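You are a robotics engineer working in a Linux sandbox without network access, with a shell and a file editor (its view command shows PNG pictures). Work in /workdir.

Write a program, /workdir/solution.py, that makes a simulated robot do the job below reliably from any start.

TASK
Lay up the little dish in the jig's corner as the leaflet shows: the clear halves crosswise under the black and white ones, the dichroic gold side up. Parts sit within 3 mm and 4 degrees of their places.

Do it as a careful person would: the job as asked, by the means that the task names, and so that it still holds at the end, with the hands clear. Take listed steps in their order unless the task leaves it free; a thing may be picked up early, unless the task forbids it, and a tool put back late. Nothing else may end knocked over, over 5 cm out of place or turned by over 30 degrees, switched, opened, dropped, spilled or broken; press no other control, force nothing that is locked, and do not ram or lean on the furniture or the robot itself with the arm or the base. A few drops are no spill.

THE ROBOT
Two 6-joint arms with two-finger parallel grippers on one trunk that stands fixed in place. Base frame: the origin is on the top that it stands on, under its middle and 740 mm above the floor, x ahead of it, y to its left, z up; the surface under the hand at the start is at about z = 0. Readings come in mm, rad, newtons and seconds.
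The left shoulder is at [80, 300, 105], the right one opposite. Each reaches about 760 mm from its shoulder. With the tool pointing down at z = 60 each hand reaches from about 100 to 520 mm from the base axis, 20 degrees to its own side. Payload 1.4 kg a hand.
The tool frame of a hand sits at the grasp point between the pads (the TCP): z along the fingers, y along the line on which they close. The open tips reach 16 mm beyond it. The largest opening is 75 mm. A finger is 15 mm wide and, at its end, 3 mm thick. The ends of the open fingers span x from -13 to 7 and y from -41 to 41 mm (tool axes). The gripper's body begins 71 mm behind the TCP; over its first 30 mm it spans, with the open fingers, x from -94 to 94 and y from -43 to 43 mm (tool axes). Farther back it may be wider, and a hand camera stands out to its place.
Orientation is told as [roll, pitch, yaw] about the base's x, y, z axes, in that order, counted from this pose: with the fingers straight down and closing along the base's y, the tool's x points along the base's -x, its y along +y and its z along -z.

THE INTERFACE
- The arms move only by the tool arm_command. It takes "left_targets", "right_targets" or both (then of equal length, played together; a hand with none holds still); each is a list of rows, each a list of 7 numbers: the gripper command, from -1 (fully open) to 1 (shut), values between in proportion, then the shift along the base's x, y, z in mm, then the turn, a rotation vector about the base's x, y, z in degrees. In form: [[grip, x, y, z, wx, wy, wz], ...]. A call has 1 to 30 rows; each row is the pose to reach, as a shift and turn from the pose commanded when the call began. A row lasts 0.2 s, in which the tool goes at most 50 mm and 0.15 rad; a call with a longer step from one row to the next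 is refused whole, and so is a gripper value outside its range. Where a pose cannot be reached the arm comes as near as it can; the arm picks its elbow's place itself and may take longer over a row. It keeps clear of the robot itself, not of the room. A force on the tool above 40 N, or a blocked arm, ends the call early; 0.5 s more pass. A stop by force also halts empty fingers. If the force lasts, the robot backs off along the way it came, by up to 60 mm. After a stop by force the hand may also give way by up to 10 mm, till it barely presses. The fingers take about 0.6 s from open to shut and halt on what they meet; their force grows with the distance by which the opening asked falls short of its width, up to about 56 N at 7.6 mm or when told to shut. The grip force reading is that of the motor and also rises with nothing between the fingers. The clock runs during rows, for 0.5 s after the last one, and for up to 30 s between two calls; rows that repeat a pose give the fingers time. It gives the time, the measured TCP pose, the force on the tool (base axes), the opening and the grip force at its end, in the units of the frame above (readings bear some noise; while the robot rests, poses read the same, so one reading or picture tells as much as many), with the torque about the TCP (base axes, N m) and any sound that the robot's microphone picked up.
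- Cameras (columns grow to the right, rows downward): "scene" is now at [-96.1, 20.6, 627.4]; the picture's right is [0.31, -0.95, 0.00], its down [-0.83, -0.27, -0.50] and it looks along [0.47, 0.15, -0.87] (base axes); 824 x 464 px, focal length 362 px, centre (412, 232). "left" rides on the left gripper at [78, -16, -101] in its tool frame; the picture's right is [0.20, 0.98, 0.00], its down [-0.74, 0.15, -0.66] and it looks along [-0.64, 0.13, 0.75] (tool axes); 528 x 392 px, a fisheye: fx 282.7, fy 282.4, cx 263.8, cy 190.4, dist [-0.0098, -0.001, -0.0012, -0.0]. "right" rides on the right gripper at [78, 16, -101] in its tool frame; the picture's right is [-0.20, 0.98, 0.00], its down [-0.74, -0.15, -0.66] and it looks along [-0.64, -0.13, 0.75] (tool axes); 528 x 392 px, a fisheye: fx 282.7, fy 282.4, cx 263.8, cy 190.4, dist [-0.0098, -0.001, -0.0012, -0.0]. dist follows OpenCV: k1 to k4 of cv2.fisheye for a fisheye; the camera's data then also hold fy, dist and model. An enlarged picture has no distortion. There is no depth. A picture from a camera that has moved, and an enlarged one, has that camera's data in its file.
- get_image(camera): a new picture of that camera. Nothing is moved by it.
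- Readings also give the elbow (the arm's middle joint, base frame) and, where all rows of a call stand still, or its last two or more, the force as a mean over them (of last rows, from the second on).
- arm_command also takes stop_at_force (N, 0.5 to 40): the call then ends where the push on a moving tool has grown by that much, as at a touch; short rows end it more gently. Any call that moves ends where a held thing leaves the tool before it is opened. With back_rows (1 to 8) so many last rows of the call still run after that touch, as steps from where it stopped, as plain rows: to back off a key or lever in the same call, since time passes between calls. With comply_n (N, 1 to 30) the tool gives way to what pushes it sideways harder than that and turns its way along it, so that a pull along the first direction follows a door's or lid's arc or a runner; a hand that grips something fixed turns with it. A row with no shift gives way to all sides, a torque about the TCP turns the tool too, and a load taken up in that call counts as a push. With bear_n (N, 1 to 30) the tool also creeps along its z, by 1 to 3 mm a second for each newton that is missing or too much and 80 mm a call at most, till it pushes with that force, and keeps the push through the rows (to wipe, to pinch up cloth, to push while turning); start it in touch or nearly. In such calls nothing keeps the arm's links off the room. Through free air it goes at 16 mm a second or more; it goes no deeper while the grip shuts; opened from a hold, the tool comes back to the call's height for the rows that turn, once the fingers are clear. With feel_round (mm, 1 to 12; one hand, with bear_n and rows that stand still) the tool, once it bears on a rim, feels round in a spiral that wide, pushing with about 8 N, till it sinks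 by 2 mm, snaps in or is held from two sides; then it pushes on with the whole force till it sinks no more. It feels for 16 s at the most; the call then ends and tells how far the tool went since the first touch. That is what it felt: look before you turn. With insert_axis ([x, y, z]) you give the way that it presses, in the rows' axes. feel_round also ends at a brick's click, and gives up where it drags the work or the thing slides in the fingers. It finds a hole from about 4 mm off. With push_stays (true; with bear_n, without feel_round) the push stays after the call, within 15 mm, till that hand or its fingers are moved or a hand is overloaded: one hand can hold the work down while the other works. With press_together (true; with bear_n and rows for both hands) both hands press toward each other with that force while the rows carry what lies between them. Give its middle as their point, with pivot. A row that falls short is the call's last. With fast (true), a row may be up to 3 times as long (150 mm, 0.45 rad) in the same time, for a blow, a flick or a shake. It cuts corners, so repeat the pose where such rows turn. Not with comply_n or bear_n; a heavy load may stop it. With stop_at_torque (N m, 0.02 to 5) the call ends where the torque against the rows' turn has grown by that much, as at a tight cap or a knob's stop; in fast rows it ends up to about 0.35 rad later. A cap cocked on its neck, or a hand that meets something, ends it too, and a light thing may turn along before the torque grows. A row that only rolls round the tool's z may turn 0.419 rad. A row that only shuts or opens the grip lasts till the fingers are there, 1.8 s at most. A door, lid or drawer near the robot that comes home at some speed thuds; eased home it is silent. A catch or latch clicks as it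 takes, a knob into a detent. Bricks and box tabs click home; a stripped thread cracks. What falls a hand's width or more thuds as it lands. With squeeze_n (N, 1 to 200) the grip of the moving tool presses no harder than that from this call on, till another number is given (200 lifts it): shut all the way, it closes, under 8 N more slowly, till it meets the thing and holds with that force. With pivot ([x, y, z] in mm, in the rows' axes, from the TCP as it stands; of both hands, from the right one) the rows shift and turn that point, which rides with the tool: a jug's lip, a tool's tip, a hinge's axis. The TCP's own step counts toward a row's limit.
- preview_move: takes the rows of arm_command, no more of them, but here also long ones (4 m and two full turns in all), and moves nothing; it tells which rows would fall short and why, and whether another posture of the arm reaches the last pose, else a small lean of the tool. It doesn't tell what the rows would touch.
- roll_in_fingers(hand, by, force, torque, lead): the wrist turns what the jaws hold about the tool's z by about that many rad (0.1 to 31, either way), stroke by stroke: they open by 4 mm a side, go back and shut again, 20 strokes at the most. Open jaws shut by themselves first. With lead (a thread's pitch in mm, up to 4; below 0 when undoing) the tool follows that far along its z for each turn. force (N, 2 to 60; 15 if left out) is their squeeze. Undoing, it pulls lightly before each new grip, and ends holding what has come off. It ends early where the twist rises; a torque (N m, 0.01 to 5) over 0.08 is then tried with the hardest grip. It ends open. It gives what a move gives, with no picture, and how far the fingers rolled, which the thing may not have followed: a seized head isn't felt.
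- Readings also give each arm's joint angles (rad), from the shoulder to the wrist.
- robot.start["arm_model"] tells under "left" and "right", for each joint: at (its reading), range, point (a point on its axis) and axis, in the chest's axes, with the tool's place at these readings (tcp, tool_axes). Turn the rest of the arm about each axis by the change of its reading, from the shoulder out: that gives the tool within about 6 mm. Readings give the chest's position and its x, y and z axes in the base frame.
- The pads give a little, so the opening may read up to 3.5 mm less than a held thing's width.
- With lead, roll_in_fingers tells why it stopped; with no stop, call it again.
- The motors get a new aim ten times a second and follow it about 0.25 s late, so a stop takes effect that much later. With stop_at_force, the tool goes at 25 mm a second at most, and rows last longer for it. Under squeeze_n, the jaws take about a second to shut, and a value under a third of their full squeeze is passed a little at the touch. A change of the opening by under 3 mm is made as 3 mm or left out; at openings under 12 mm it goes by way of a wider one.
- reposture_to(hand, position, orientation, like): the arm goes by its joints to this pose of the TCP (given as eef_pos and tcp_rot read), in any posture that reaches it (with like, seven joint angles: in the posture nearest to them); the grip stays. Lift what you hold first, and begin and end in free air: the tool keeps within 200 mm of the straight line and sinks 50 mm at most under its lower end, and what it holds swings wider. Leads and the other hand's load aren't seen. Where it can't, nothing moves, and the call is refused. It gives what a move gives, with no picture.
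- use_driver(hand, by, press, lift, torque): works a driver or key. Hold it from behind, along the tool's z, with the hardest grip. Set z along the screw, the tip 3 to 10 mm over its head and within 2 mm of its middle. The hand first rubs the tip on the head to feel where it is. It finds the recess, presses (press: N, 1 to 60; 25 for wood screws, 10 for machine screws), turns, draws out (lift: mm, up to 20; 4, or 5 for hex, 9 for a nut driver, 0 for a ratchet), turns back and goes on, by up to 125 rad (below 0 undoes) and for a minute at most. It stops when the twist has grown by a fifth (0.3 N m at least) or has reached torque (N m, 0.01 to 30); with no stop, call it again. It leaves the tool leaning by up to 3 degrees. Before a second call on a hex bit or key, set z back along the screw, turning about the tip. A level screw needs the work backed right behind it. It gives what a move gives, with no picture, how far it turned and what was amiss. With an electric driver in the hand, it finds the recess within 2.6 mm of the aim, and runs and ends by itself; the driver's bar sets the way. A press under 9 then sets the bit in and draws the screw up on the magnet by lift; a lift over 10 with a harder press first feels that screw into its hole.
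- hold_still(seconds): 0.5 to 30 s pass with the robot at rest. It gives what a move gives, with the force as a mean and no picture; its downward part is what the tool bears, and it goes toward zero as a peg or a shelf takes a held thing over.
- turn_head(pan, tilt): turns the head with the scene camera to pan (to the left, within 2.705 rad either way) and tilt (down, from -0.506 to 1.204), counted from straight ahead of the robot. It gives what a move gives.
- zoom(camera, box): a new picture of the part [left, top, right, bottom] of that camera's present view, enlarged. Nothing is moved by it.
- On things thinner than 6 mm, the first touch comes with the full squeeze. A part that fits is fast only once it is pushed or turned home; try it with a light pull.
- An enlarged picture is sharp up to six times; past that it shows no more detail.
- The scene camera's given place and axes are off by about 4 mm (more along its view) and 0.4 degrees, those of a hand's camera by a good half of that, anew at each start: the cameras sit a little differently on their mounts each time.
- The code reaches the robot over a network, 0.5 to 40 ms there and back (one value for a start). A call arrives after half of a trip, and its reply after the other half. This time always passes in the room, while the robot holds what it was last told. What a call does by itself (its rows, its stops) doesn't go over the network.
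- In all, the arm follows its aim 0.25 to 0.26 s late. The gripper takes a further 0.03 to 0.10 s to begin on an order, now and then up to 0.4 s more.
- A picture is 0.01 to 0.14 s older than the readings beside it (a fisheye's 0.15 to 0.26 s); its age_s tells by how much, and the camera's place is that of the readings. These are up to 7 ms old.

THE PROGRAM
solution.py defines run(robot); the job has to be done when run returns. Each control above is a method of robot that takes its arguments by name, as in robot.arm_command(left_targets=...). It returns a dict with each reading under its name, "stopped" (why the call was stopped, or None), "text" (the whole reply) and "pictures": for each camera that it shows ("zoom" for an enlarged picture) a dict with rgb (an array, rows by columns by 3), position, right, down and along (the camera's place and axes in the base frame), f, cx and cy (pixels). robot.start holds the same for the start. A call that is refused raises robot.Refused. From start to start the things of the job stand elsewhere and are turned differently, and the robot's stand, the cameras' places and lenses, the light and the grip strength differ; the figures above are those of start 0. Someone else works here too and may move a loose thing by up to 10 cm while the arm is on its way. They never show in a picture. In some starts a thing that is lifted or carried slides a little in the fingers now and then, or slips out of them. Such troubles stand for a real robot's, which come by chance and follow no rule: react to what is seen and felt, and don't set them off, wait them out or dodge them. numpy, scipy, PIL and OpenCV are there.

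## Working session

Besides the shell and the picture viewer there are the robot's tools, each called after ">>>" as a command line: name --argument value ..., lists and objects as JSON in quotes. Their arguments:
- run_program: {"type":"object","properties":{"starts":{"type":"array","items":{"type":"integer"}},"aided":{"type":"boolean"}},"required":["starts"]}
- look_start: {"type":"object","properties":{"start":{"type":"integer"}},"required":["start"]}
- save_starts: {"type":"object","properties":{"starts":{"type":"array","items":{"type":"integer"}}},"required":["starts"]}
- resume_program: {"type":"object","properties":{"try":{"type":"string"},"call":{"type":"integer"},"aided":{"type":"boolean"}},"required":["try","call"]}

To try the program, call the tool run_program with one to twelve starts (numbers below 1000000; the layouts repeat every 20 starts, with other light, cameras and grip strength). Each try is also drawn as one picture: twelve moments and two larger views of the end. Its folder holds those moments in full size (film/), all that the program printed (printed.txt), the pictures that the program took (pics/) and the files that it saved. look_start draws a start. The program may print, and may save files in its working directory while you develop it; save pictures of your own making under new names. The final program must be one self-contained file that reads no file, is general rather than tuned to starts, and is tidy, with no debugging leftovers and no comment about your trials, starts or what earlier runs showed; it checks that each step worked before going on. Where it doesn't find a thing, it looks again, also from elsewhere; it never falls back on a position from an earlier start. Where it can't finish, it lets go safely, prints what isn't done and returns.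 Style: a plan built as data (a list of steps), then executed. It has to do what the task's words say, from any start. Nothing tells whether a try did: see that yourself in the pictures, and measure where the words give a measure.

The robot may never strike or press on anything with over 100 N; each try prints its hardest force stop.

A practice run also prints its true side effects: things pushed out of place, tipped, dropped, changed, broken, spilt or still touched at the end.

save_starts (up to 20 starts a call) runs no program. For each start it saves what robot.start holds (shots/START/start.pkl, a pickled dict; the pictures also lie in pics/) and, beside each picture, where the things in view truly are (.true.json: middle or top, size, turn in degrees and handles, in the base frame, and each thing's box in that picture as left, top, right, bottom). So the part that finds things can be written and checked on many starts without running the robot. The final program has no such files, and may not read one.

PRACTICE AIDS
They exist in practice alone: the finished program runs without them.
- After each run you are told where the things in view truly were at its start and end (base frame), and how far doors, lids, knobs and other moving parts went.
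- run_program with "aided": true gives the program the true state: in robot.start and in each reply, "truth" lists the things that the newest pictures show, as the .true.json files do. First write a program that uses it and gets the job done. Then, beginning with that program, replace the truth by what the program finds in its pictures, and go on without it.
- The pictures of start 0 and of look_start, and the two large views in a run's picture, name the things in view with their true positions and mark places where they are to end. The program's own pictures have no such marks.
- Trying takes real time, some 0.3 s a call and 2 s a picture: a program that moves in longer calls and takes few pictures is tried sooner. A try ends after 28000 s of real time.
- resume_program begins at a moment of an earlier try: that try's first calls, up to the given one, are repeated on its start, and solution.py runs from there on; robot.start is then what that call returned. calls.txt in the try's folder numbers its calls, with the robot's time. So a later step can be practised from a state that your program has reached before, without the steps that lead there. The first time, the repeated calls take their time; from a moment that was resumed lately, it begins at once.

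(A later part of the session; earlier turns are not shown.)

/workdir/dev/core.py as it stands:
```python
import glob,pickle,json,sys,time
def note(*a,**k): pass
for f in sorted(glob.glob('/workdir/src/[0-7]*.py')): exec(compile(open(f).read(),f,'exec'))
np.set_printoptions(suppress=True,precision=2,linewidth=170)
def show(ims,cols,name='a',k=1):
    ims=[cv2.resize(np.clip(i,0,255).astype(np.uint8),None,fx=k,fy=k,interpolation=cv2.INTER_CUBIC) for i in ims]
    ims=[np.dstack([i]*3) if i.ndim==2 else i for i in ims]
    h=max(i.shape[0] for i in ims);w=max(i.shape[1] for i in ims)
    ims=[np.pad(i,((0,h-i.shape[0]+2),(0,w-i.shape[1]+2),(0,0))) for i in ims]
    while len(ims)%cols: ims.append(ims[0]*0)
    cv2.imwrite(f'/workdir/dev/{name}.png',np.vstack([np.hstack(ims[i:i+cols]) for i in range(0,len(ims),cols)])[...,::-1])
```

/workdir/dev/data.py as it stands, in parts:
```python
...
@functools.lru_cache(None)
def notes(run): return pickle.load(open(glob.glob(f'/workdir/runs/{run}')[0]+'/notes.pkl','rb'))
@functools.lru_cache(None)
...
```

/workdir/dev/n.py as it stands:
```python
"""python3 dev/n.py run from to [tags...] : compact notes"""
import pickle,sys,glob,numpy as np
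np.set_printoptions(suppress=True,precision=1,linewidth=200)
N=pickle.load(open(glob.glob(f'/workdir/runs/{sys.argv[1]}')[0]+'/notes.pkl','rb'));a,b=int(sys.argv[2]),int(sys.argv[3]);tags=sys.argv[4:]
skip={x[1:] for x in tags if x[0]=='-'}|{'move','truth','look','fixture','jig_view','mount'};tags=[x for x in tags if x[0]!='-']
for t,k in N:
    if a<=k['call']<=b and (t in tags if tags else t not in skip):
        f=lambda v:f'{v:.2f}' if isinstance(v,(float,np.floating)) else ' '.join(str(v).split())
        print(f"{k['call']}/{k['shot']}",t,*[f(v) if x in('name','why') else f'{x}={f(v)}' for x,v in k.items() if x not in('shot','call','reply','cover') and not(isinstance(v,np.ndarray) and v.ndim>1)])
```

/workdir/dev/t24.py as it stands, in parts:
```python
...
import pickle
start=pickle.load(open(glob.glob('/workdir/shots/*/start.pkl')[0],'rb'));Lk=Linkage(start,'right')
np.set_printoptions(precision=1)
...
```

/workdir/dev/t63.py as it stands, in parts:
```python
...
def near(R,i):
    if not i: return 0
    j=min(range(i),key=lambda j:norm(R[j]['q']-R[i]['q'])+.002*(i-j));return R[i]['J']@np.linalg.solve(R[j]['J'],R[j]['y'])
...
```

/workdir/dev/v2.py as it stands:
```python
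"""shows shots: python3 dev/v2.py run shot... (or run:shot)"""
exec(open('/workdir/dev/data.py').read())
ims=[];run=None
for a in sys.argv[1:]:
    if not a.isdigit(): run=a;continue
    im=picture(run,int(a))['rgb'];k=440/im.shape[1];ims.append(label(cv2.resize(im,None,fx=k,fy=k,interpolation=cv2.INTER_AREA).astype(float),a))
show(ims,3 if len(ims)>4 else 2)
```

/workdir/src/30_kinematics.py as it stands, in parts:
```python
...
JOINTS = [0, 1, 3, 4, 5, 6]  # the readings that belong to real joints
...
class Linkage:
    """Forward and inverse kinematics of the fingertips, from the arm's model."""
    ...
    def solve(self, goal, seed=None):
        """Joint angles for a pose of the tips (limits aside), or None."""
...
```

View /workdir/runs/030_start414/film.png

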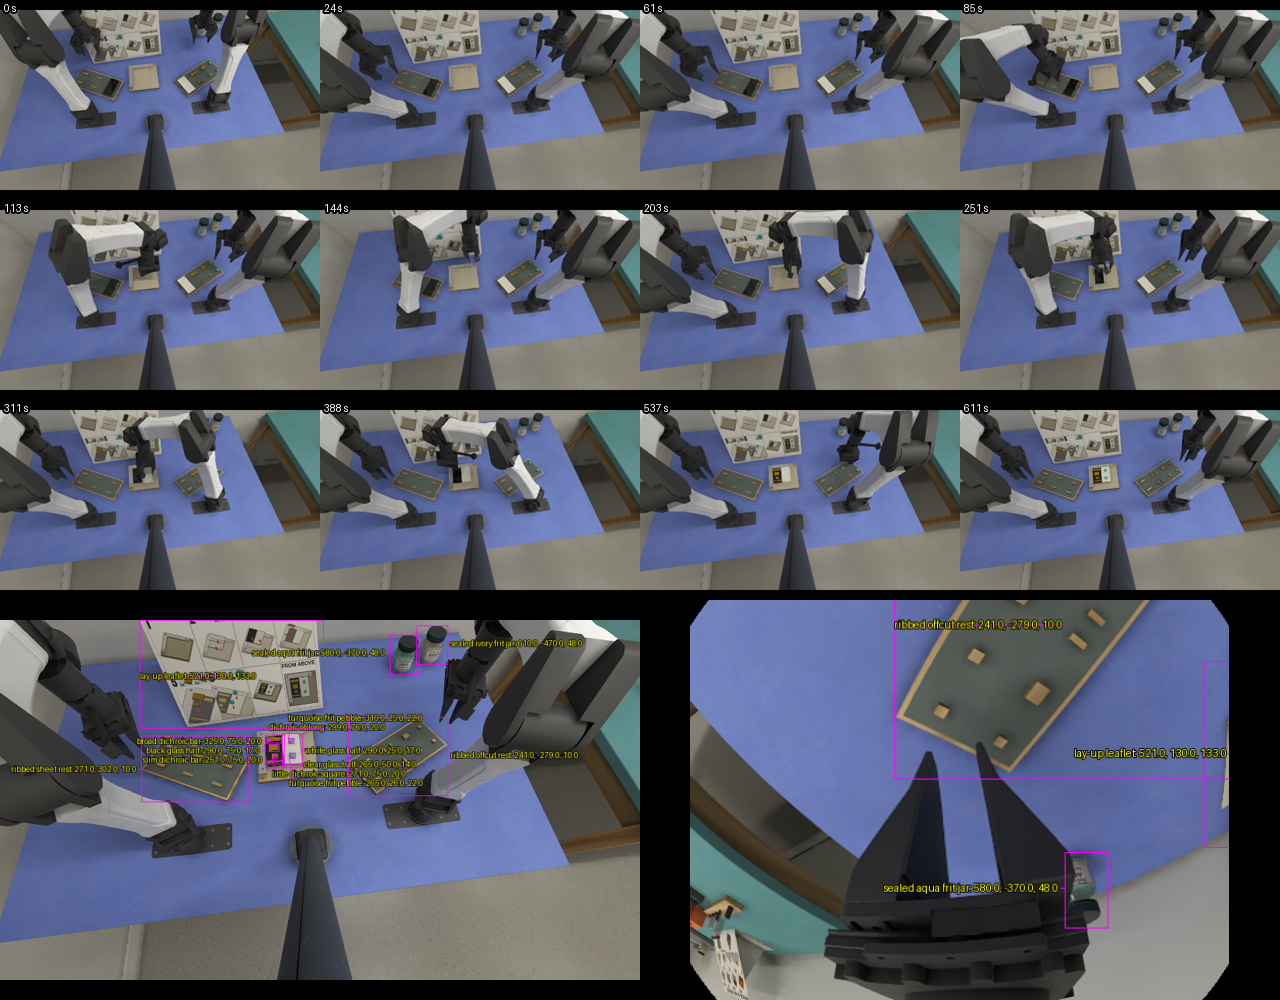

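```bash
cd /workdir && python3 dev/n.py 030_start414 0 9999 state | head -6 | cut -c1-200; python3 dev/n.py 030_start414 0 9999 state | tail -1 | cut -c1-300; echo; python3 dev/n.py 030_start412 0 9999 TROUBLE grasp shove pushed gripped released | cut -c1-190 | head -60; echo;  python3 dev/n.py 030_start417 0 9999 TROUBLE grasp pushed state | cut -c1-190 | head -32
```

```text
36/21 state errors=[]
67/31 state errors=[('cle', 4.7, 8.7, 0.0)]
100/39 state errors=[('cle', 0.0, 0.0, 0.0)]
126/48 state errors=[('cle', 0.0, 0.0, 0.0), ('cle', 6.2, 8.8, -0.1)]
156/57 state errors=[('cle', 0.0, 0.0, 0.0), ('cle', 0.0, 0.0, 0.0)]
178/64 state errors=[('cle', 0.0, 0.0, 0.0), ('cle', 0.0, 0.0, 0.0), ('bla', 10.2, 6.4, 1.0)]
427/137 state errors=[('cle', 0.0, 0.0, 0.0), ('cle', 0.0, 0.0, 0.0), ('bla', 0.0, 0.0, 0.2), ('whi', 0.0, 0.0, 0.0), ('bro', -0.2, 0.6, -0.1), ('sli', -0.3, 1.0, -0.2), ('obl', -1.5, 0.3, 0.1), ('squ', 0.3, 0.8, 0.1), ('peb', -0.2, -1.1, 0.0), ('peb', -0.9, -0.4, 0.0)]

29/19 grasp clear half side=left shift=0 angle=0 gap=8.00 lean=0 risk=0 foot=-1.60 at=[243.2 273.3 19. ] to=[352.9 -2.1 12. ]
39/22 gripped clear half opening=49.50 off=[1.1 1.1 2.1] tips=-3.71
50/26 released clear half at=[ 56. -34.7 17.2] tips=14.44
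63/30 pushed clear half side=left way=9.31 tips=12.19 want=46.94 got=47.30 yielded=2.59
81/35 pushed clear half side=right way=5.57 tips=12.99 want=36.82 got=36.60 yielded=2.14
86/36 grasp clear half side=left shift=0 angle=0 gap=8.00 lean=0 risk=0 foot=-1.60 at=[270.3 360. 19. ] to=[302.9 -2.2 12. ]
103/42 gripped clear half opening=49.60 off=[ 0.9 -0.5 1.5] tips=-3.05
119/48 released clear half at=[ 57.3 -85.1 16.3] tips=13.35
136/53 pushed clear half side=right way=9.74 tips=14.56 want=48.43 got=48.50 yielded=1.08
153/57 pushed clear half side=right way=6.93 tips=15.41 want=42.75 got=42.30 yielded=0.96
166/61 pushed clear half side=right way=21.24 tips=12.21 want=70.90 got=70.60 yielded=5.26
178/64 pushed clear half side=right way=15.32 tips=12.55 want=59.23 got=59.30 yielded=2.19
196/69 pushed clear half side=left way=4.72 tips=13.21 want=39.07 got=38.40 yielded=0.69
209/72 pushed clear half side=left way=0.00 tips=12.82 want=28.72 got=28.60 yielded=3.07
214/73 grasp black half side=left shift=0 angle=0 gap=8.00 lean=0 risk=0 foot=-1.60 at=[212.5 188.3 19. ] to=[330.8 19.9 15. ]
228/77 gripped black half opening=49.10 off=[-1.4 0.3 -1.8] tips=0.17
230/77 TROUBLE the black half slipped out of the fingers
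231/77 released black half at=[ -54.5 -118.5 41.6] tips=41.83
240/83 shove options=[98, 1000, 986, 1000]
256/87 pushed black half side=left way=20.00 tips=9.26 want=67.80 got=68.20 yielded=0
261/88 shove options=[np.int64(126), np.int64(986), np.int64(35), np.int64(1000)]
273/92 pushed black half side=left way=20.00 tips=4.30 want=68.81 got=68.90 yielded=0
278/93 shove options=[np.int64(1098), np.int64(1000), np.int64(986), np.int64(1000)]
296/99 pushed black half side=left way=14 tips=6.32 want=54.65 got=55.10 yielded=13.17
301/100 shove options=[np.int64(112), np.int64(1000), np.int64(1000), np.int64(7)]
310/103 pushed black half side=left way=20.00 tips=7.18 want=68.19 got=68.20 yielded=0
315/104 shove options=[np.int64(1140), np.int64(993), np.int64(1021), np.int64(1000)]
323/107 pushed black half side=left way=7 tips=13.09 want=43.67 got=43.40 yielded=0.32
328/108 shove options=[np.int64(1140), np.int64(1993), np.int64(2000), np.int64(993)]
337/111 pushed black half side=left way=20.00 tips=6.45 want=69.19 got=68.70 yielded=0
342/112 shove options=[np.int64(119), np.int64(993), np.int64(1986), np.int64(993)]
355/116 pushed black half side=left way=20.00 tips=8.49 want=68.79 got=68.30 yielded=0
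360/117 shove options=[np.int64(105), np.int64(21), np.int64(965), np.int64(993)]
368/120 pushed black half side=left way=20.00 tips=13.97 want=69.14 got=68.70 yielded=0.18
373/121 shove options=[np.int64(7), np.int64(7), np.int64(7), np.int64(986)]
382/124 TROUBLE something is under the fingers
390/130 grasp black half side=right shift=30 angle=0 gap=3.50 lean=0 risk=0 foot=0.50 at=[223.9 115.5 -0. ] to=[330.8 19.9 15. ]
404/133 gripped black half opening=49.30 off=[ 0.9 1.1 -0.6] tips=-0.00
420/138 released black half at=[ 34.4 -56.3 17. ] tips=19.11
437/143 pushed black half side=left way=10.19 tips=15.39 want=50.49 got=50.70 yielded=2.47
454/148 pushed black half side=left way=7.84 tips=12.13 want=43.98 got=43.50 yielded=3.07
459/149 grasp white half side=right shift=0 angle=0 gap=8.00 lean=0 risk=0 foot=-1.60 at=[ 319. -211.9 19. ] to=[331. -30.1 15. ]
470/152 gripped white half opening=49.50 off=[-0.2 -0.3 0.6] tips=-2.19
480/155 released white half at=[ 83.9 -56.6 19.3] tips=16.76
496/160 pushed white half side=right way=8.14 tips=13.21 want=42.81 got=42.30 yielded=2.60
510/164 pushed white half side=right way=5.92 tips=12.20 want=40.38 got=40.50 yielded=3.21
515/165 grasp broad bar side=right shift=0 angle=0 gap=8.00 lean=8 risk=0 foot=-1.60 at=[ 343.8 -295.5 19. ] to=[372.8 29. 18. ]
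526/168 gripped broad bar opening=11.10 off=[ 0.1 -1. 2.5] tips=-4.16
541/172 released broad bar at=[ 25.4 -15. 25.6] tips=22.18
545/173 grasp slim bar side=right shift=0 angle=0 gap=8.00 lean=0 risk=0 foot=-1.60 at=[ 283.8 -291.9 19. ] to=[298.8 28.8 18. ]
555/176 gripped slim bar opening=5.40 off=[-0.5 -1.3 2.3] tips=-3.86
564/179 released slim bar at=[ 25.3 -88.8 23.4] tips=18.21
568/180 grasp oblong side=right shift=0 angle=0 gap=8.00 lean=0 risk=0 foot=-1.60 at=[ 339.5 -365.4 19. ] to=[345.8 28.9 18. ]
578/183 gripped oblong opening=20.60 off=[0.5 1.1 1.4] tips=-3.04
594/187 released oblong at=[ 25.7 -41.7 23.2] tips=20.58
598/188 grasp square side=right shift=0 angle=0 gap=8.00 lean=0 risk=0 foot=-1.60 at=[ 279.6 -361.8 19. ] to=[318.8 28.8 18. ]
615/194 gripped square opening=13.30 off=[-0.3 -0.6 -0. ] tips=-1.57
640/200 released square at=[ 25.7 -68.7 21. ] tips=21.93
644/201 grasp pebble side=right shift=0 angle=0 gap=8.00 lean=0 risk=0 foot=-1.60 at=[ 337.2 -422.4 19. ] to=[362. -21. 18.]
656/205 gripped pebble opening=14.50 off=[ 0.5 -0.8 0.5] tips=-3.09

26/19 state errors=[]
26/19 grasp clear half side=left shift=0 angle=0 gap=8.00 lean=0 risk=0 foot=-1.60 at=[363.9 428.3 19. ] to=[348. 141.9 12. ]
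50/27 state errors=[('cle', 5.6, 9.2, -0.1)]
65/32 pushed clear half side=left way=9.16 tips=13.26 want=44.80 got=44.60 yielded=2.54
79/35 pushed clear half side=left way=5.60 tips=13.19 want=37.82 got=38.00 yielded=2.21
84/36 state errors=[('cle', 0.0, 0.0, 0.0)]
84/36 grasp clear half side=left shift=0 angle=0 gap=8.00 lean=0 risk=0 foot=-1.60 at=[339. 516.4 19. ] to=[298. 142. 12.]
113/45 state errors=[('cle', 0.0, 0.0, 0.0), ('cle', 6.1, 9.2, -0.1)]
122/48 pushed clear half side=left way=9.24 tips=12.12 want=46.13 got=46.50 yielded=2.85
133/51 pushed clear half side=left way=6.13 tips=12.16 want=38.25 got=38.60 yielded=3.05
138/52 state errors=[('cle', 0.0, 0.0, 0.0), ('cle', 0.0, 0.0, 0.0)]
138/52 grasp black half side=left shift=0 angle=0 gap=8.00 lean=0 risk=0 foot=-1.60 at=[386.7 341.8 19. ] to=[326.1 163.9 15. ]
162/59 state errors=[('cle', 0.0, 0.0, 0.0), ('cle', 0.0, 0.0, 0.0), ('bla', 9.5, 5.6, 0.8)]
170/62 pushed black half side=left way=9.51 tips=14.71 want=47.02 got=47.20 yielded=2.55
181/65 pushed black half side=left way=5.64 tips=12.13 want=38.08 got=38.30 yielded=3.27
186/66 state errors=[('cle', 0.0, 0.0, 0.0), ('cle', 0.0, 0.0, 0.0), ('bla', 0.0, 0.0, 0.3)]
186/66 grasp white half side=left shift=0 angle=0 gap=8.00 lean=0 risk=0 foot=-1.60 at=[249.4 -43.6 19. ] to=[325.9 113.9 15. ]
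215/75 state errors=[('cle', 0.0, 0.0, 0.0), ('cle', 0.0, 0.0, 0.0), ('bla', 0.0, 0.0, 0.2), ('whi', 8.5, 5.6, 0.3)]
224/78 pushed white half side=left way=8.55 tips=11.96 want=46.26 got=46.20 yielded=2.91
236/81 pushed white half side=left way=5.63 tips=11.70 want=39.34 got=38.90 yielded=5.35
241/82 state errors=[('cle', 0.0, 0.0, 0.0), ('cle', 0.0, 0.0, 0.0), ('bla', 0.0, 0.0, 0.7), ('whi', 0.0, 2.0, 0.1)]
241/82 grasp broad bar side=left shift=0 angle=0 gap=8.00 lean=16 risk=0 foot=-1.60 at=[ 266.3 -128.9 19. ] to=[368.1 172.8 18. ]
271/91 state errors=[('cle', 0.0, 0.0, 0.0), ('cle', 0.0, 0.0, 0.0), ('bla', 0.0, 0.0, 0.8), ('whi', 0.0, 2.0, 0.1), ('bro', 0.1, -0.4, -0.8)]
271/91 grasp slim bar side=left shift=0 angle=0 gap=8.00 lean=8 risk=0 foot=-1.60 at=[ 207. -119.5 19. ] to=[294.1 173. 18. ]
301/100 state errors=[('cle', 0.0, 0.0, 0.0), ('cle', 0.0, 0.0, 0.0), ('bla', 0.0, 0.0, 0.8), ('whi', 0.0, 2.0, 0.1), ('bro', 0.1, -0.4, -0.8), ('sli', 1.1, -0.0, -0.9)]
301/100 grasp oblong side=left shift=0 angle=90 gap=8.00 lean=-16 risk=0 foot=-1.60 at=[ 255.6 -197.9 19. ] to=[341.1 172.9 18. ]
340/110 state errors=[('cle', 0.0, 0.0, 0.0), ('cle', 0.0, 0.0, 0.0), ('bla', 0.0, 0.0, 0.6), ('whi', 0.0, 2.0, 0.1), ('bro', 0.1, -0.4, -0.8), ('sli', 1.1, -0.0, -0.9), ('obl', -0.1, -0.4, 
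340/110 grasp square side=left shift=0 angle=0 gap=8.00 lean=-8 risk=0 foot=-1.60 at=[ 196.2 -188.5 19. ] to=[314.1 173. 18. ]
384/122 state errors=[('cle', 0.0, 0.0, 0.0), ('cle', 0.0, 0.0, 0.0), ('bla', 0.0, 0.0, 0.8), ('whi', 0.0, 2.0, 0.1), ('bro', 0.0, -0.4, -0.8), ('sli', 1.1, -0.0, -0.9), ('obl', -0.1, -0.4, 
384/122 grasp pebble side=right shift=0 angle=0 gap=8.00 lean=-16 risk=0 foot=-1.60 at=[ 247.9 -253.7 19. ] to=[356.9 122.8 18. ]
403/128 TROUBLE something is under the fingers
413/133 state errors=[('cle', 0.0, 0.0, 0.0), ('cle', 0.0, 0.0, 0.0), ('bla', 0.0, 0.0, 0.8), ('whi', 0.0, 2.0, 0.0), ('bro', 0.0, -0.4, -0.8), ('sli', 1.1, -0.0, -1.0), ('obl', -0.1, -0.4, 
```

```bash
cd /workdir && python3 dev/n.py 030_start412 119 215 state confirm search pushed | cut -c1-190; echo; python3 dev/n.py 030_start417 384 404 | cut -c1-190; echo; python3 dev/n.py 030_start410 0 9999 TROUBLE grasp pushed state | cut -c1-230 | sed -n 20,60p
```

```text
123/49 confirm clear half pro=0.47 contra=0.00 d=[0. 0. 0. 0. 0. 0.]
123/49 confirm clear half pro=1.00 contra=0.00 d=[0. 0. 0. 0. 0. 0.]
123/49 state errors=[('cle', 0.0, 0.0, 0.0), ('cle', 6.9, 9.7, -0.2)]
136/53 pushed clear half side=right way=9.74 tips=14.56 want=48.43 got=48.50 yielded=1.08
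153/57 pushed clear half side=right way=6.93 tips=15.41 want=42.75 got=42.30 yielded=0.96
158/58 confirm clear half pro=0.12 contra=0.00 d=[0. 0. 0. 0. 0. 0.]
158/58 confirm clear half pro=0.14 contra=0.34 d=[0. 0. 0. 0. 0. 0.]
158/58 search clear half over=0 radius=110 pro=1.00 contra=0.00 at=[290.7 -11.6 12. ] yaw=-89.62 tilt=0.02
158/58 state errors=[('cle', 0.0, 0.0, 0.0), ('cle', 15.3, 21.2, 0.2)]
166/61 pushed clear half side=right way=21.24 tips=12.21 want=70.90 got=70.60 yielded=5.26
178/64 pushed clear half side=right way=15.32 tips=12.55 want=59.23 got=59.30 yielded=2.19
183/65 confirm clear half pro=0.12 contra=0.00 d=[0. 0. 0. 0. 0. 0.]
183/65 confirm clear half pro=0.82 contra=0.00 d=[-4.7 0.1 -0. -0. 0. -0.1]
183/65 state errors=[('cle', 0.0, 0.0, 0.0), ('cle', 0.0, 4.7, -0.1)]
196/69 pushed clear half side=left way=4.72 tips=13.21 want=39.07 got=38.40 yielded=0.69
209/72 pushed clear half side=left way=0.00 tips=12.82 want=28.72 got=28.60 yielded=3.07
214/73 confirm clear half pro=0.12 contra=0.00 d=[0. 0. 0. 0. 0. 0.]
214/73 confirm clear half pro=0.48 contra=0.00 d=[0. 0. 0. 0. 0. 0.]
214/73 state errors=[('cle', 0.0, 0.0, 0.0), ('cle', 0.0, 0.0, 0.0)]

384/122 confirm slim bar pro=1.00 contra=0.00 d=[ 0. -0. 0. 0. 0. 0.]
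384/122 confirm square pro=1.00 contra=0.00 d=[ 0.4 -0.4 0. -0. 0. -0.3]
384/122 confirm oblong pro=1.00 contra=0.00 d=[-0. 0. 0. 0. 0. -0.]
384/122 confirm broad bar pro=1.00 contra=0.00 d=[-0. 0. -0. -0. -0. -0.1]
384/122 confirm white half pro=1.00 contra=0.00 d=[-0. -0. 0. -0. -0. 0.]
384/122 confirm black half pro=0.99 contra=0.01 d=[ 0. 0. 0. 0. -0. 0.1]
384/122 state errors=[('cle', 0.0, 0.0, 0.0), ('cle', 0.0, 0.0, 0.0), ('bla', 0.0, 0.0, 0.8), ('whi', 0.0, 2.0, 0.1), ('bro', 0.0, -0.4, -0.8), ('sli', 1.1, -0.0, -0.9), ('obl', -0.1, -0.4, 
384/122 grasp pebble side=right shift=0 angle=0 gap=8.00 lean=-16 risk=0 foot=-1.60 at=[ 247.9 -253.7 19. ] to=[356.9 122.8 18. ]
387/123 confirm pebble pro=1.00 contra=0.00 d=[ 1. -0.2 0. 0. 0. 0. ]
390/124 confirm pebble pro=1.00 contra=0.00 d=[-0.2 0.3 -0. -0. -0. -0. ]
390/124 steer k=1.00 off=[-1.3 2.8 1.8 -0.9 -1.3 -0.6] strain=0.95
392/125 confirm pebble pro=1.00 contra=0.00 d=[-0. -0.2 0. 0. 0. -0. ]
392/125 steer k=1.10 off=[-0.1 1.3 -0.1 -0.3 -0.2 0.3] strain=0.69
394/126 steer k=1.00 off=[ 0.2 -0.8 0.2 -0.2 0.1 -0.2] strain=0.50
396/126 gripped pebble opening=14.50 off=[ 0.6 -0. 1.3] tips=-3.75
400/127 load pebble pro=0.26 contra=0.00 d=[-0.4 0. 0. 0. 0. 0. ]
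402/128 load pebble pro=0.26 contra=0.00 d=[-0. 0. 0. -0. 0. 0.]
402/128 steer k=1.00 off=[-4.9 -2.4 14. -0.6 -1.1 -0.4] strain=13.79
403/128 TROUBLE something is under the fingers
404/128 released pebble at=[ 78.2 -30.2 56.9] tips=55.30

252/85 pushed black half side=left way=7.98 tips=11.90 want=44.83 got=44.30 yielded=9.17
257/86 state errors=[('cle', 0.0, 0.0, 0.0), ('cle', 0.0, 0.0, 0.0), ('bla', 0.0, 5.1, 0.3)]
266/89 pushed black half side=left way=0.00 tips=15.34 want=29.69 got=29.60 yielded=2.94
277/92 pushed black half side=left way=5.10 tips=12.45 want=38.39 got=38.00 yielded=3.02
282/93 state errors=[('cle', 0.0, 0.0, 0.0), ('cle', 0.0, 0.0, 0.0), ('bla', 0.0, 0.0, 0.2)]
282/93 grasp white half side=left shift=0 angle=0 gap=8.00 lean=0 risk=0 foot=-1.60 at=[230.6 0.4 19. ] to=[334.5 166.1 15. ]
308/101 state errors=[('cle', 0.0, 0.0, 0.0), ('cle', 0.0, 0.0, 0.0), ('bla', 0.0, 0.0, 0.2), ('whi', 8.1, 4.1, 0.1)]
319/105 pushed white half side=left way=8.14 tips=13.15 want=44.60 got=44.40 yielded=3.07
331/108 pushed white half side=left way=4.11 tips=11.79 want=37.84 got=37.40 yielded=2.73
336/109 state errors=[('cle', 0.0, 0.0, 0.0), ('cle', 0.0, 0.0, 0.0), ('bla', 0.0, 0.0, 0.5), ('whi', 0.1, 0.0, -0.1)]
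336/109 grasp broad bar side=left shift=0 angle=0 gap=8.00 lean=0 risk=0 foot=-1.60 at=[223.3 -86.5 19. ] to=[376.4 225.2 18. ]
380/121 state errors=[('cle', 0.0, 0.0, 0.0), ('cle', 0.0, 0.0, 0.0), ('bla', 0.0, 0.0, 0.7), ('whi', 0.2, 0.0, -0.1), ('bro', 0.1, -0.9, -0.1)]
380/121 grasp slim bar side=left shift=0 angle=0 gap=8.00 lean=0 risk=0 foot=-1.60 at=[168.7 -61.1 19. ] to=[302.4 225. 18. ]
403/128 state errors=[('cle', 0.0, 0.0, 0.0), ('cle', 0.0, 0.0, 0.0), ('bla', 0.0, 0.0, 0.7), ('whi', 0.2, 0.0, -0.1), ('bro', 0.1, -0.9, -0.2), ('sli', 0.5, 0.1, -0.5)]
403/128 grasp oblong side=left shift=0 angle=0 gap=8.00 lean=8 risk=0 foot=-1.60 at=[ 193.8 -150.2 19. ] to=[349.4 225.1 18. ]
451/139 state errors=[('cle', 0.0, 0.0, 0.0), ('cle', 0.0, 0.0, 0.0), ('bla', 0.0, 0.0, 0.5), ('whi', 0.2, 0.0, -0.1), ('bro', 0.1, -1.0, -0.1), ('sli', 0.4, 0.1, -0.5), ('obl', -0.2, -0.7, -0.2)]
451/139 grasp square side=left shift=0 angle=0 gap=8.00 lean=0 risk=0 foot=-1.60 at=[ 139.2 -125. 19. ] to=[322.4 225.1 18. ]
478/146 state errors=[('cle', 0.0, 0.0, 0.0), ('cle', 0.0, 0.0, 0.0), ('bla', 0.0, 0.0, 0.6), ('whi', 0.2, 0.0, -0.1), ('bro', 0.2, -1.0, -0.3), ('sli', 0.4, 0.1, -0.3), ('obl', -0.2, -0.8, -0.2), ('squ', -0.7, -0.5, -0.7)]
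478/146 grasp pebble side=right shift=0 angle=0 gap=8.00 lean=0 risk=0 foot=-1.60 at=[ 170.9 -202. 19. ] to=[231. 0.9 12. ]
478/146 grasp pebble side=left shift=0 angle=0 gap=8.00 lean=0 risk=0 foot=0.50 at=[231. 0.9 12. ] to=[365.5 175.1 18. ]
503/154 state errors=[('cle', 0.0, 0.0, 0.0), ('cle', 0.0, 0.0, 0.0), ('bla', 0.0, 0.0, 0.6), ('whi', 0.2, 0.0, -0.1), ('bro', 0.2, -1.0, -0.1), ('sli', 0.5, 0.1, -0.4), ('obl', -0.1, -0.7, -0.1), ('squ', -0.6, -0.5, -0.6)]
503/154 grasp pebble side=left shift=0 angle=0 gap=8.00 lean=0 risk=0 foot=0.50 at=[231.9 0.6 12. ] to=[365.5 175.1 18. ]
535/162 state errors=[('cle', 0.0, 0.0, 0.0), ('cle', 0.0, 0.0, 0.0), ('bla', 0.0, 0.0, 0.6), ('whi', 0.2, 0.0, -0.1), ('bro', 0.2, -0.9, -0.2), ('sli', 0.5, 0.1, -0.4), ('obl', -0.2, -0.7, -0.1), ('squ', -0.7, -0.5, -0.8), ('peb'
535/162 grasp pebble side=left shift=0 angle=0 gap=8.00 lean=0 risk=0 foot=-1.60 at=[ 116.2 -176.6 19. ] to=[315.5 175.1 18. ]
567/170 state errors=[('cle', 0.0, 0.0, 0.0), ('cle', 0.0, 0.0, 0.0), ('bla', 0.0, 0.0, 0.7), ('whi', 0.2, 0.0, -0.1), ('bro', 0.2, -1.0, -0.2), ('sli', 0.4, 0.1, -0.4), ('obl', -0.2, -0.8, -0.0), ('squ', -0.7, -0.5, -0.5), ('peb'
```

```bash
cd /workdir && cat dev/t42.py | head -20; python3 - <<'EOF'
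exec(open('/workdir/dev/data.py').read())
np.set_printoptions(precision=2,suppress=True,linewidth=200)
for t,k in notes('030_start417'):
    if t=='move' and 396<=k['call']<=406:
        r=k['reply'];s=k['side'];print(k['call'],s,k['n'],k['last'],r['stopped'],r[s+'_eef_pos'],r[s+'_contact_force'],r[s+'_joint angles'],r[s+'_elbow'])
    if t=='look' and 396<=k['call']<=406: print('look',k['call'],k['step'],k['count'],k['share'],k['tips'][:3,3])
EOF
grep -n -A1 -E "^ ?(40[0-4])\b" runs/030_start417/calls.txt | cut -c1-400 | head -20; python3 dev/v2.py 030_start417 127 128 129
```

```text
exec(open('/workdir/dev/data.py').read())
np.set_printoptions(precision=2)
for t,k in notes(sys.argv[1]):
    if int(sys.argv[2])<=k['call']<=int(sys.argv[3]):
        if t=='move':
            r=k['reply'];s=k['side'];print(k['call'],s,k['n'],k['last'].round(1),r[s+'_eef_pos'],r[s+'_joint angles'],r[s+'_contact_force'],k['stopped'])
        if t=='look': print(k['call'],'look',k['name'],k['step'].round(1),k['count'],round(k['share'],2))
396 right 3 [1. 0. 0. 0. 0. 0. 0.] None [253.9, -245.1, 30.9] [0.1, 0.4, 0.3] [0.632, 0.021, 0.0, 2.267, 1.009, 1.785, -0.944] [81.1, -285.0, 369.1]
397 right 4 [ 1.    0.5   0.36 32.86  0.19 -0.26  0.  ] None [252.8, -245.8, 61.2] [0.3, -0.5, -0.7] [0.634, -0.03, 0.0, 2.189, 1.141, 1.785, -0.944] [70.1, -293.1, 368.9]
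398 right 25 [  1.    99.8  375.4    4.84  -0.23  -1.29  89.97] None [354.5, 130.1, 70.7] [-1.9, -3.0, -1.4] [1.121, 0.808, 0.0, 0.986, 1.204, 1.812, -2.051] [152.1, -110.0, 287.0]
399 right 2 [ 1.   -1.45 -0.51 -1.6  -0.22 -0.31  0.39] None [352.5, 131.3, 69.9] [-0.2, 0.4, 1.1] [1.124, 0.808, 0.0, 0.99, 1.201, 1.813, -2.051] [151.0, -109.9, 287.0]
look 400 [-3.8  -4.59 -2.28 -0.4  -1.22 -0.37] 215 0.7706093189964157 [353.59 120.09  51.64]
401 right 4 [  1.     5.64   2.51 -24.84  -0.15   1.4    0.38] None [352.8, 131.0, 61.4] [-0.5, -1.5, 0.7] [1.124, 0.819, 0.0, 1.005, 1.183, 1.813, -2.049] [152.0, -108.0, 286.0]
look 402 [-0.36  0.99  0.25 -0.21 -0.05  0.15] 215 0.7904411764705882 [353.39 120.46  43.5 ]
403 right 2 [ 1.   -0.05 -0.11 14.47  0.29 -0.14  0.  ] None [352.8, 130.2, 72.7] [-0.5, -2.6, -0.9] [1.124, 0.817, 0.0, 0.96, 1.232, 1.813, -2.051] [152.0, -108.0, 286.0]
404 right 3 [0.41 0.   0.   0.   0.   0.   0.  ] None [352.7, 130.6, 73.2] [-1.0, -3.6, -0.3] [1.124, 0.817, 0.0, 0.958, 1.232, 1.813, -2.051] [152.0, -108.0, 286.0]
405 right 4 [ 0.41 -0.33 -0.68 11.54 -0.25  0.12  0.  ] None [353.0, 130.7, 85.5] [-0.8, -3.9, -0.3] [1.124, 0.82, 0.0, 0.904, 1.281, 1.813, -2.051] [152.1, -108.1, 285.1]
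406 right 3 [ 0.41 -0.25 -0.53 12.27  0.   -0.    0.  ] None [352.9, 130.0, 95.4] [-0.6, -2.7, -1.2] [1.124, 0.827, 0.0, 0.852, 1.33, 1.813, -2.051] [153.0, -107.1, 284.1]
400:400 568.8 s get_image
401:401 569.9 s arm_command
402:402 569.9 s get_image
403:403 570.9 s arm_command
404:404 572.2 s arm_command
405-405 573.6 s arm_command
```

View /workdir/dev/a.png

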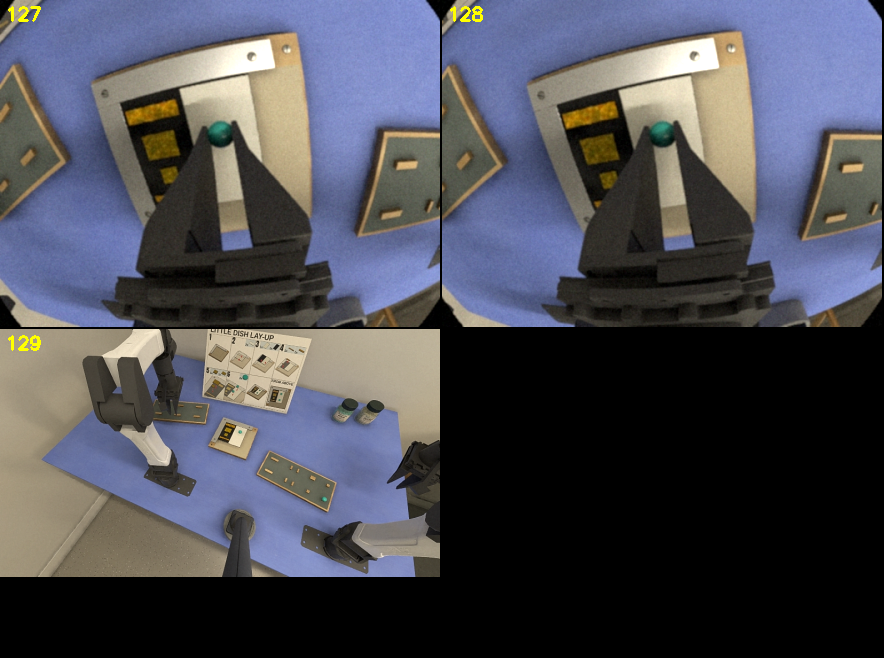

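```bash
cd /workdir && cp solution.py /tmp/solution_030.py && cat > solution.py <<'EOF'
def run(robot):
    last=[1,5.64,2.51,-24.84,-0.15,1.4,0.38]
    rows=[[1]+[v*k/3 for v in last[1:]] for k in (1,2,3,3)]
    print(robot.preview_move(right_targets=rows)["text"][:900])
    print(robot.arm_command(right_targets=rows)["text"][:1200])
EOF
```

```text
(no output)
```

>>> resume_program --try "030_start417" --call 400

```text
start 417: the program ran to its end; ended at 570 s after 2 calls; force stops 0; side effects: lu frit0 is still touched; picture: runs/031_start417/film.png
truly, at the start (base frame, mm): clear glass half middle [347.0, 519.0, 21.0], turned -74.0 degrees; clear glass half middle [372.0, 432.0, 21.0], turned -74.0 degrees; black glass half middle [398.0, 346.0, 21.0], turned -74.0 degrees; white glass half middle [259.0, -43.0, 21.0], turned -99.0 degrees; broad dichroic bar middle [276.0, -128.0, 21.0], turned -99.0 degrees; slim dichroic bar middle [217.0, -119.0, 21.0], turned -99.0 degrees; dichroic oblong middle [266.0, -197.0, 21.0], turned -99.0 degrees; little dichroic square middle [206.0, -188.0, 21.0], turned -99.0 degrees; turquoise frit pebble middle [257.0, -253.0, 23.0], turned -99.0 degrees; turquoise frit pebble middle [198.0, -244.0, 23.0], turned -99.0 degrees; ribbed sheet rest middle [372.0, 432.0, 10.0], turned -74.0 degrees; sealed aqua frit jar middle [630.0, -270.0, 48.0], turned -102.0 degrees; ribbed offcut rest middle [244.0, -141.0, 10.0], turned -99.0 degrees; lay-up leaflet middle [627.0, 180.0, 133.0], turned -83.0 degrees; sealed ivory frit jar middle [660.0, -370.0, 48.0], turned -82.0 degrees
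truly, at the end (base frame, mm): clear glass half middle [315.0, 150.0, 14.0], turned 180.0 degrees; clear glass half middle [365.0, 150.0, 14.0], turned 180.0 degrees; black glass half middle [340.0, 175.0, 17.0], turned -90.0 degrees; white glass half middle [338.0, 125.0, 17.0], turned -90.0 degrees; broad dichroic bar middle [376.0, 175.0, 20.0], turned -91.0 degrees; slim dichroic bar middle [302.0, 174.0, 20.0], turned -91.0 degrees; dichroic oblong middle [349.0, 175.0, 20.0], turned 90.0 degrees; little dichroic square middle [323.0, 175.0, 20.0], turned 0.0 degrees; turquoise frit pebble middle [361.0, 125.0, 51.0], turned -10.0 degrees; turquoise frit pebble middle [198.0, -244.0, 23.0], turned -99.0 degrees; ribbed sheet rest middle [372.0, 432.0, 10.0], turned -74.0 degrees; lay-up leaflet middle [627.0, 180.0, 133.0], turned -83.0 degrees; ribbed offcut rest middle [244.0, -141.0, 10.0], turned -99.0 degrees
right hand would fall short: row 3, 4 (row 3: joint 6 at its end (1 is at the shoulder); short by 10.0 mm and 0.017 rad; no clear posture reaches the last pose from here; it does with the tool turned by [0.017, -0.262, 0.0] rad about the base axes)
time: 569.8
left_eef_pos: [259.5, 372.3, 144.7]
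left_tcp_rot: [0.012, -0.038, 0.328]
left_contact_force: [-0.7, -0.5, -0.1]
left_ft_torque: [0.04, 0.0, -0.04]
left_opening: 20.5
left_finger_force: 0.0
left_joint angles: [-0.337, -0.093, 0.0, 1.829, 1.367, 1.581, -0.009]
left_elbow: [55.8, 299.0, 367.9]
right_eef_pos: [352.9, 132.0, 62.4]
right_tcp_rot: [-0.016, 0.281, -3.128]
right_contact_force: [0.6, 1.2, 1.2]
right_ft_torque: [-0.03, 0.05, 0.01]
right_opening: 14.5
right_finger_force: 13.8
right_joint angles: [1.124, 0.813, 0.0, 1.011, 1.175, 1.813, -2.051]
right_elbow: [151.1, -109.0, 285.9]
right hand out of reach, approached as far as the arm can: row 2 (row 2: joint 6 at its end (1 is at the shoulder); short by 9.0 mm and 0.017 rad)
right joints allow a turn about the tool's z of: [0.873, 0.0]
chest position: [-0.2, 0.1, 105.0]
chest axes: [[1.0, 0.0, 0.0], [0.0, 1.0, 0.0], [0.0, 0.0, 1.0]]
head pan, tilt: [0.396, 1.051]
```

```bash
cd /workdir && cp /tmp/solution_030.py solution.py && python3 - <<'EOF'
exec(open('/workdir/dev/data.py').read())
np.set_printoptions(precision=3,suppress=True,linewidth=200)
st=pickle.load(open(sorted(glob.glob('/workdir/shots/*/start.pkl'))[0],'rb'))
L={s:Linkage(st,s) for s in('left','right')}
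print(L['right'].limits.T,L['left'].limits.T)
Q=[];B=[];near=[]
for p in sorted(glob.glob('/workdir/runs/0(28|30)_*'.replace('(28|30)','[23][078]'))):
    run=os.path.basename(p)
    if int(run[:3])<27 or not os.path.exists(p+'/notes.pkl'): continue
    last={}
    for t,k in notes(run):
        if t=='move':
            s=k['side'];q=np.array(k['reply'][s+'_joint angles'])[JOINTS];Q.append(q);last[s]=q
            m=np.minimum(q-L[s].limits[:,0],L[s].limits[:,1]-q)
            if m.min()<0.07: near.append((run,k['call'],s,int(m.argmin()),round(float(m.min()),3)))
        if t=='look' and k['count']>100 and k['side'] in last:
            q=L[k['side']].solve(k['tips'],last[k['side']])
            if q is not None: B.append(q-last[k['side']])
Q=np.array(Q);B=np.array(B);print(Q.min(0),Q.max(0));print('bias',B.mean(0),B.std(0),np.abs(B).max(0))
seen=set()
for n in near:
    if (n[0],n[1]//40) not in seen: seen.add((n[0],n[1]//40));print(n)
EOF
```

```text
[[-2.583 -1.536  0.035 -1.536  0.035 -2.059]
 [ 3.019  2.059  3.054  1.536  3.107  2.059]] [[-2.583 -1.536  0.035 -1.536  0.035 -2.059]
 [ 3.019  2.059  3.054  1.536  3.107  2.059]]
[-0.998 -0.628  0.337  0.705  1.251 -2.051] [1.442 1.089 2.609 1.539 1.874 2.021]
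bias [-0.002 -0.008  0.018 -0.015 -0.     0.011] [0.026 0.041 0.052 0.056 0.022 0.036] [0.096 0.177 0.331 0.252 0.098 0.134]
('027_start210', 29, 'left', 3, 0.045)
('027_start210', 58, 'left', 3, 0.051)
('027_start210', 80, 'left', 3, 0.007)
('027_start210', 151, 'left', 3, 0.04)
('027_start210', 177, 'left', 3, 0.007)
('027_start210', 204, 'left', 3, 0.056)
('027_start210', 240, 'left', 3, 0.044)
('027_start210', 292, 'left', 3, 0.035)
('027_start210', 323, 'left', 3, 0.065)
('027_start210', 383, 'left', 3, 0.054)
('027_start210', 410, 'left', 3, 0.025)
('027_start210', 460, 'left', 3, 0.025)
('027_start210', 484, 'left', 3, 0.047)
('027_start210', 530, 'left', 3, 0.068)
('027_start210', 565, 'left', 3, 0.049)
('027_start210', 600, 'left', 3, 0.045)
('027_start210', 651, 'left', 3, 0.04)
('027_start210', 686, 'left', 3, 0.047)
('027_start241', 23, 'left', 3, 0.07)
('027_start241', 47, 'left', 3, 0.039)
('027_start241', 102, 'left', 3, 0.047)
('027_start241', 136, 'left', 3, 0.007)
('027_start241', 161, 'left', 3, 0.051)
('027_start241', 213, 'right', 3, 0.03)
('027_start302', 267, 'right', 3, 0.019)
('027_start302', 296, 'right', 3, 0.021)
('027_start302', 326, 'right', 3, 0.005)
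('027_start302', 379, 'right', 3, 0.014)
('027_start304', 91, 'left', 3, 0.016)
('027_start304', 293, 'left', 3, 0.04)
('027_start304', 355, 'left', 3, 0.023)
('027_start304', 421, 'right', 5, 0.048)
('027_start305', 60, 'left', 3, 0.059)
('027_start305', 373, 'right', 3, 0.009)
('027_start305', 401, 'right', 3, 0.059)
('027_start306', 107, 'left', 3, 0.025)
('027_start306', 327, 'right', 3, 0.066)
('027_start308', 93, 'left', 3, 0.007)
('027_start308', 259, 'right', 3, 0.002)
('027_start308', 380, 'right', 3, 0.005)
('027_start308', 441, 'right', 3, 0.028)
('027_start309', 88, 'left', 3, 0.026)
('027_start311', 615, 'right', 3, 0.045)
('027_start314', 91, 'left', 3, 0.051)
('027_start314', 232, 'right', 3, 0.023)
('027_start314', 324, 'right', 3, 0.012)
('027_start314', 381, 'right', 3, 0.061)
('027_start317', 319, 'left', 3, 0.066)
('027_start317', 347, 'left', 3, 0.03)
('027_start317', 410, 'right', 3, 0.023)
('027_start318', 75, 'left', 3, 0.07)
('027_start318', 96, 'left', 3, 0.002)
('027_start318', 245, 'right', 3, 0.004)
('027_start318', 306, 'right', 3, 0.07)
('027_start318', 389, 'right', 3, 0.009)
('027_start318', 425, 'right', 3, 0.035)
('028_start320', 433, 'left', 3, 0.07)
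('028_start320', 496, 'right', 5, 0.064)
('028_start323', 360, 'left', 5, 0.057)
('028_start330', 29, 'left', 3, 0.019)
('028_start330', 67, 'left', 3, 0.042)
('028_start330', 93, 'left', 3, 0.012)
('028_start330', 124, 'left', 3, 0.014)
('028_start330', 183, 'left', 3, 0.023)
('028_start330', 211, 'left', 3, 0.051)
('028_start330', 244, 'left', 3, 0.061)
('028_start330', 298, 'left', 3, 0.065)
('028_start330', 324, 'left', 3, 0.023)
('028_start330', 360, 'left', 3, -0.0)
('028_start330', 400, 'left', 3, 0.04)
('028_start330', 451, 'left', 3, 0.042)
('028_start330', 483, 'left', 3, 0.045)
('028_start331', 271, 'left', 3, 0.002)
('028_start331', 404, 'left', 5, 0.052)
('028_start331', 441, 'left', 3, 0.037)
('028_start332', 46, 'left', 3, 0.011)
('028_start332', 108, 'left', 3, 0.063)
('028_start332', 295, 'right', 3, 0.07)
('028_start335', 338, 'right', 3, 0.012)
('028_start339', 485, 'right', 3, -0.0)
('028_start343', 434, 'left', 5, 0.041)
('028_start343', 440, 'left', 5, 0.043)
('028_start350', 28, 'left', 3, 0.044)
('028_start350', 64, 'left', 3, 0.039)
('028_start350', 95, 'left', 3, 0.011)
('028_start350', 132, 'left', 3, 0.039)
('028_start350', 182, 'left', 3, 0.044)
('028_start350', 210, 'left', 3, 0.066)
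('028_start350', 260, 'left', 3, 0.066)
('028_start350', 291, 'left', 3, 0.021)
('028_start350', 323, 'left', 3, 0.058)
('028_start350', 360, 'left', 3, 0.009)
('028_start350', 403, 'left', 3, 0.051)
('028_start350', 441, 'left', 3, 0.032)
('030_start400', 383, 'left', 5, 0.048)
('030_start400', 438, 'right', 3, 0.025)
('030_start401', 22, 'left', 3, 0.066)
('030_start401', 46, 'left', 3, 0.054)
('030_start401', 81, 'left', 3, 0.065)
('030_start401', 147, 'left', 3, 0.058)
('030_start401', 167, 'left', 3, 0.063)
('030_start401', 219, 'right', 3, 0.023)
('030_start403', 363, 'left', 5, 0.052)
('030_start403', 402, 'left', 3, 0.044)
('030_start406', 303, 'right', 3, 0.056)
('030_start409', 239, 'right', 3, 0.068)
('030_start410', 28, 'left', 3, 0.03)
('030_start410', 59, 'left', 3, 0.049)
('030_start410', 88, 'left', 3, 0.016)
('030_start410', 143, 'left', 3, 0.009)
('030_start410', 178, 'left', 3, 0.044)
('030_start410', 202, 'left', 3, 0.039)
('030_start410', 256, 'left', 3, 0.061)
('030_start410', 281, 'left', 3, 0.065)
('030_start410', 335, 'left', 3, 0.051)
('030_start410', 379, 'left', 3, 0.023)
('030_start410', 402, 'left', 3, 0.047)
('030_start410', 450, 'left', 3, 0.04)
('030_start410', 504, 'left', 3, 0.044)
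('030_start410', 534, 'left', 3, 0.044)
('030_start410', 566, 'left', 3, 0.045)
('030_start412', 52, 'left', 3, 0.014)
('030_start412', 87, 'left', 3, 0.059)
('030_start412', 121, 'left', 3, 0.037)
('030_start412', 200, 'left', 3, 0.004)
('030_start412', 372, 'left', 3, 0.065)
('030_start412', 422, 'right', 3, 0.045)
('030_start412', 596, 'right', 3, 0.007)
('030_start414', 98, 'left', 3, 0.042)
('030_start414', 286, 'right', 3, 0.019)
('030_start414', 364, 'right', 3, 0.056)
('030_start417', 338, 'left', 3, 0.028)
('030_start417', 372, 'left', 3, 0.056)
('030_start417', 401, 'right', 5, 0.01)
('030_start417', 456, 'right', 3, 0.005)
('030_start418', 69, 'right', 3, 0.004)
('030_start418', 204, 'right', 3, 0.011)
('030_start418', 256, 'right', 3, 0.032)
('030_start418', 361, 'right', 3, 0.004)
```

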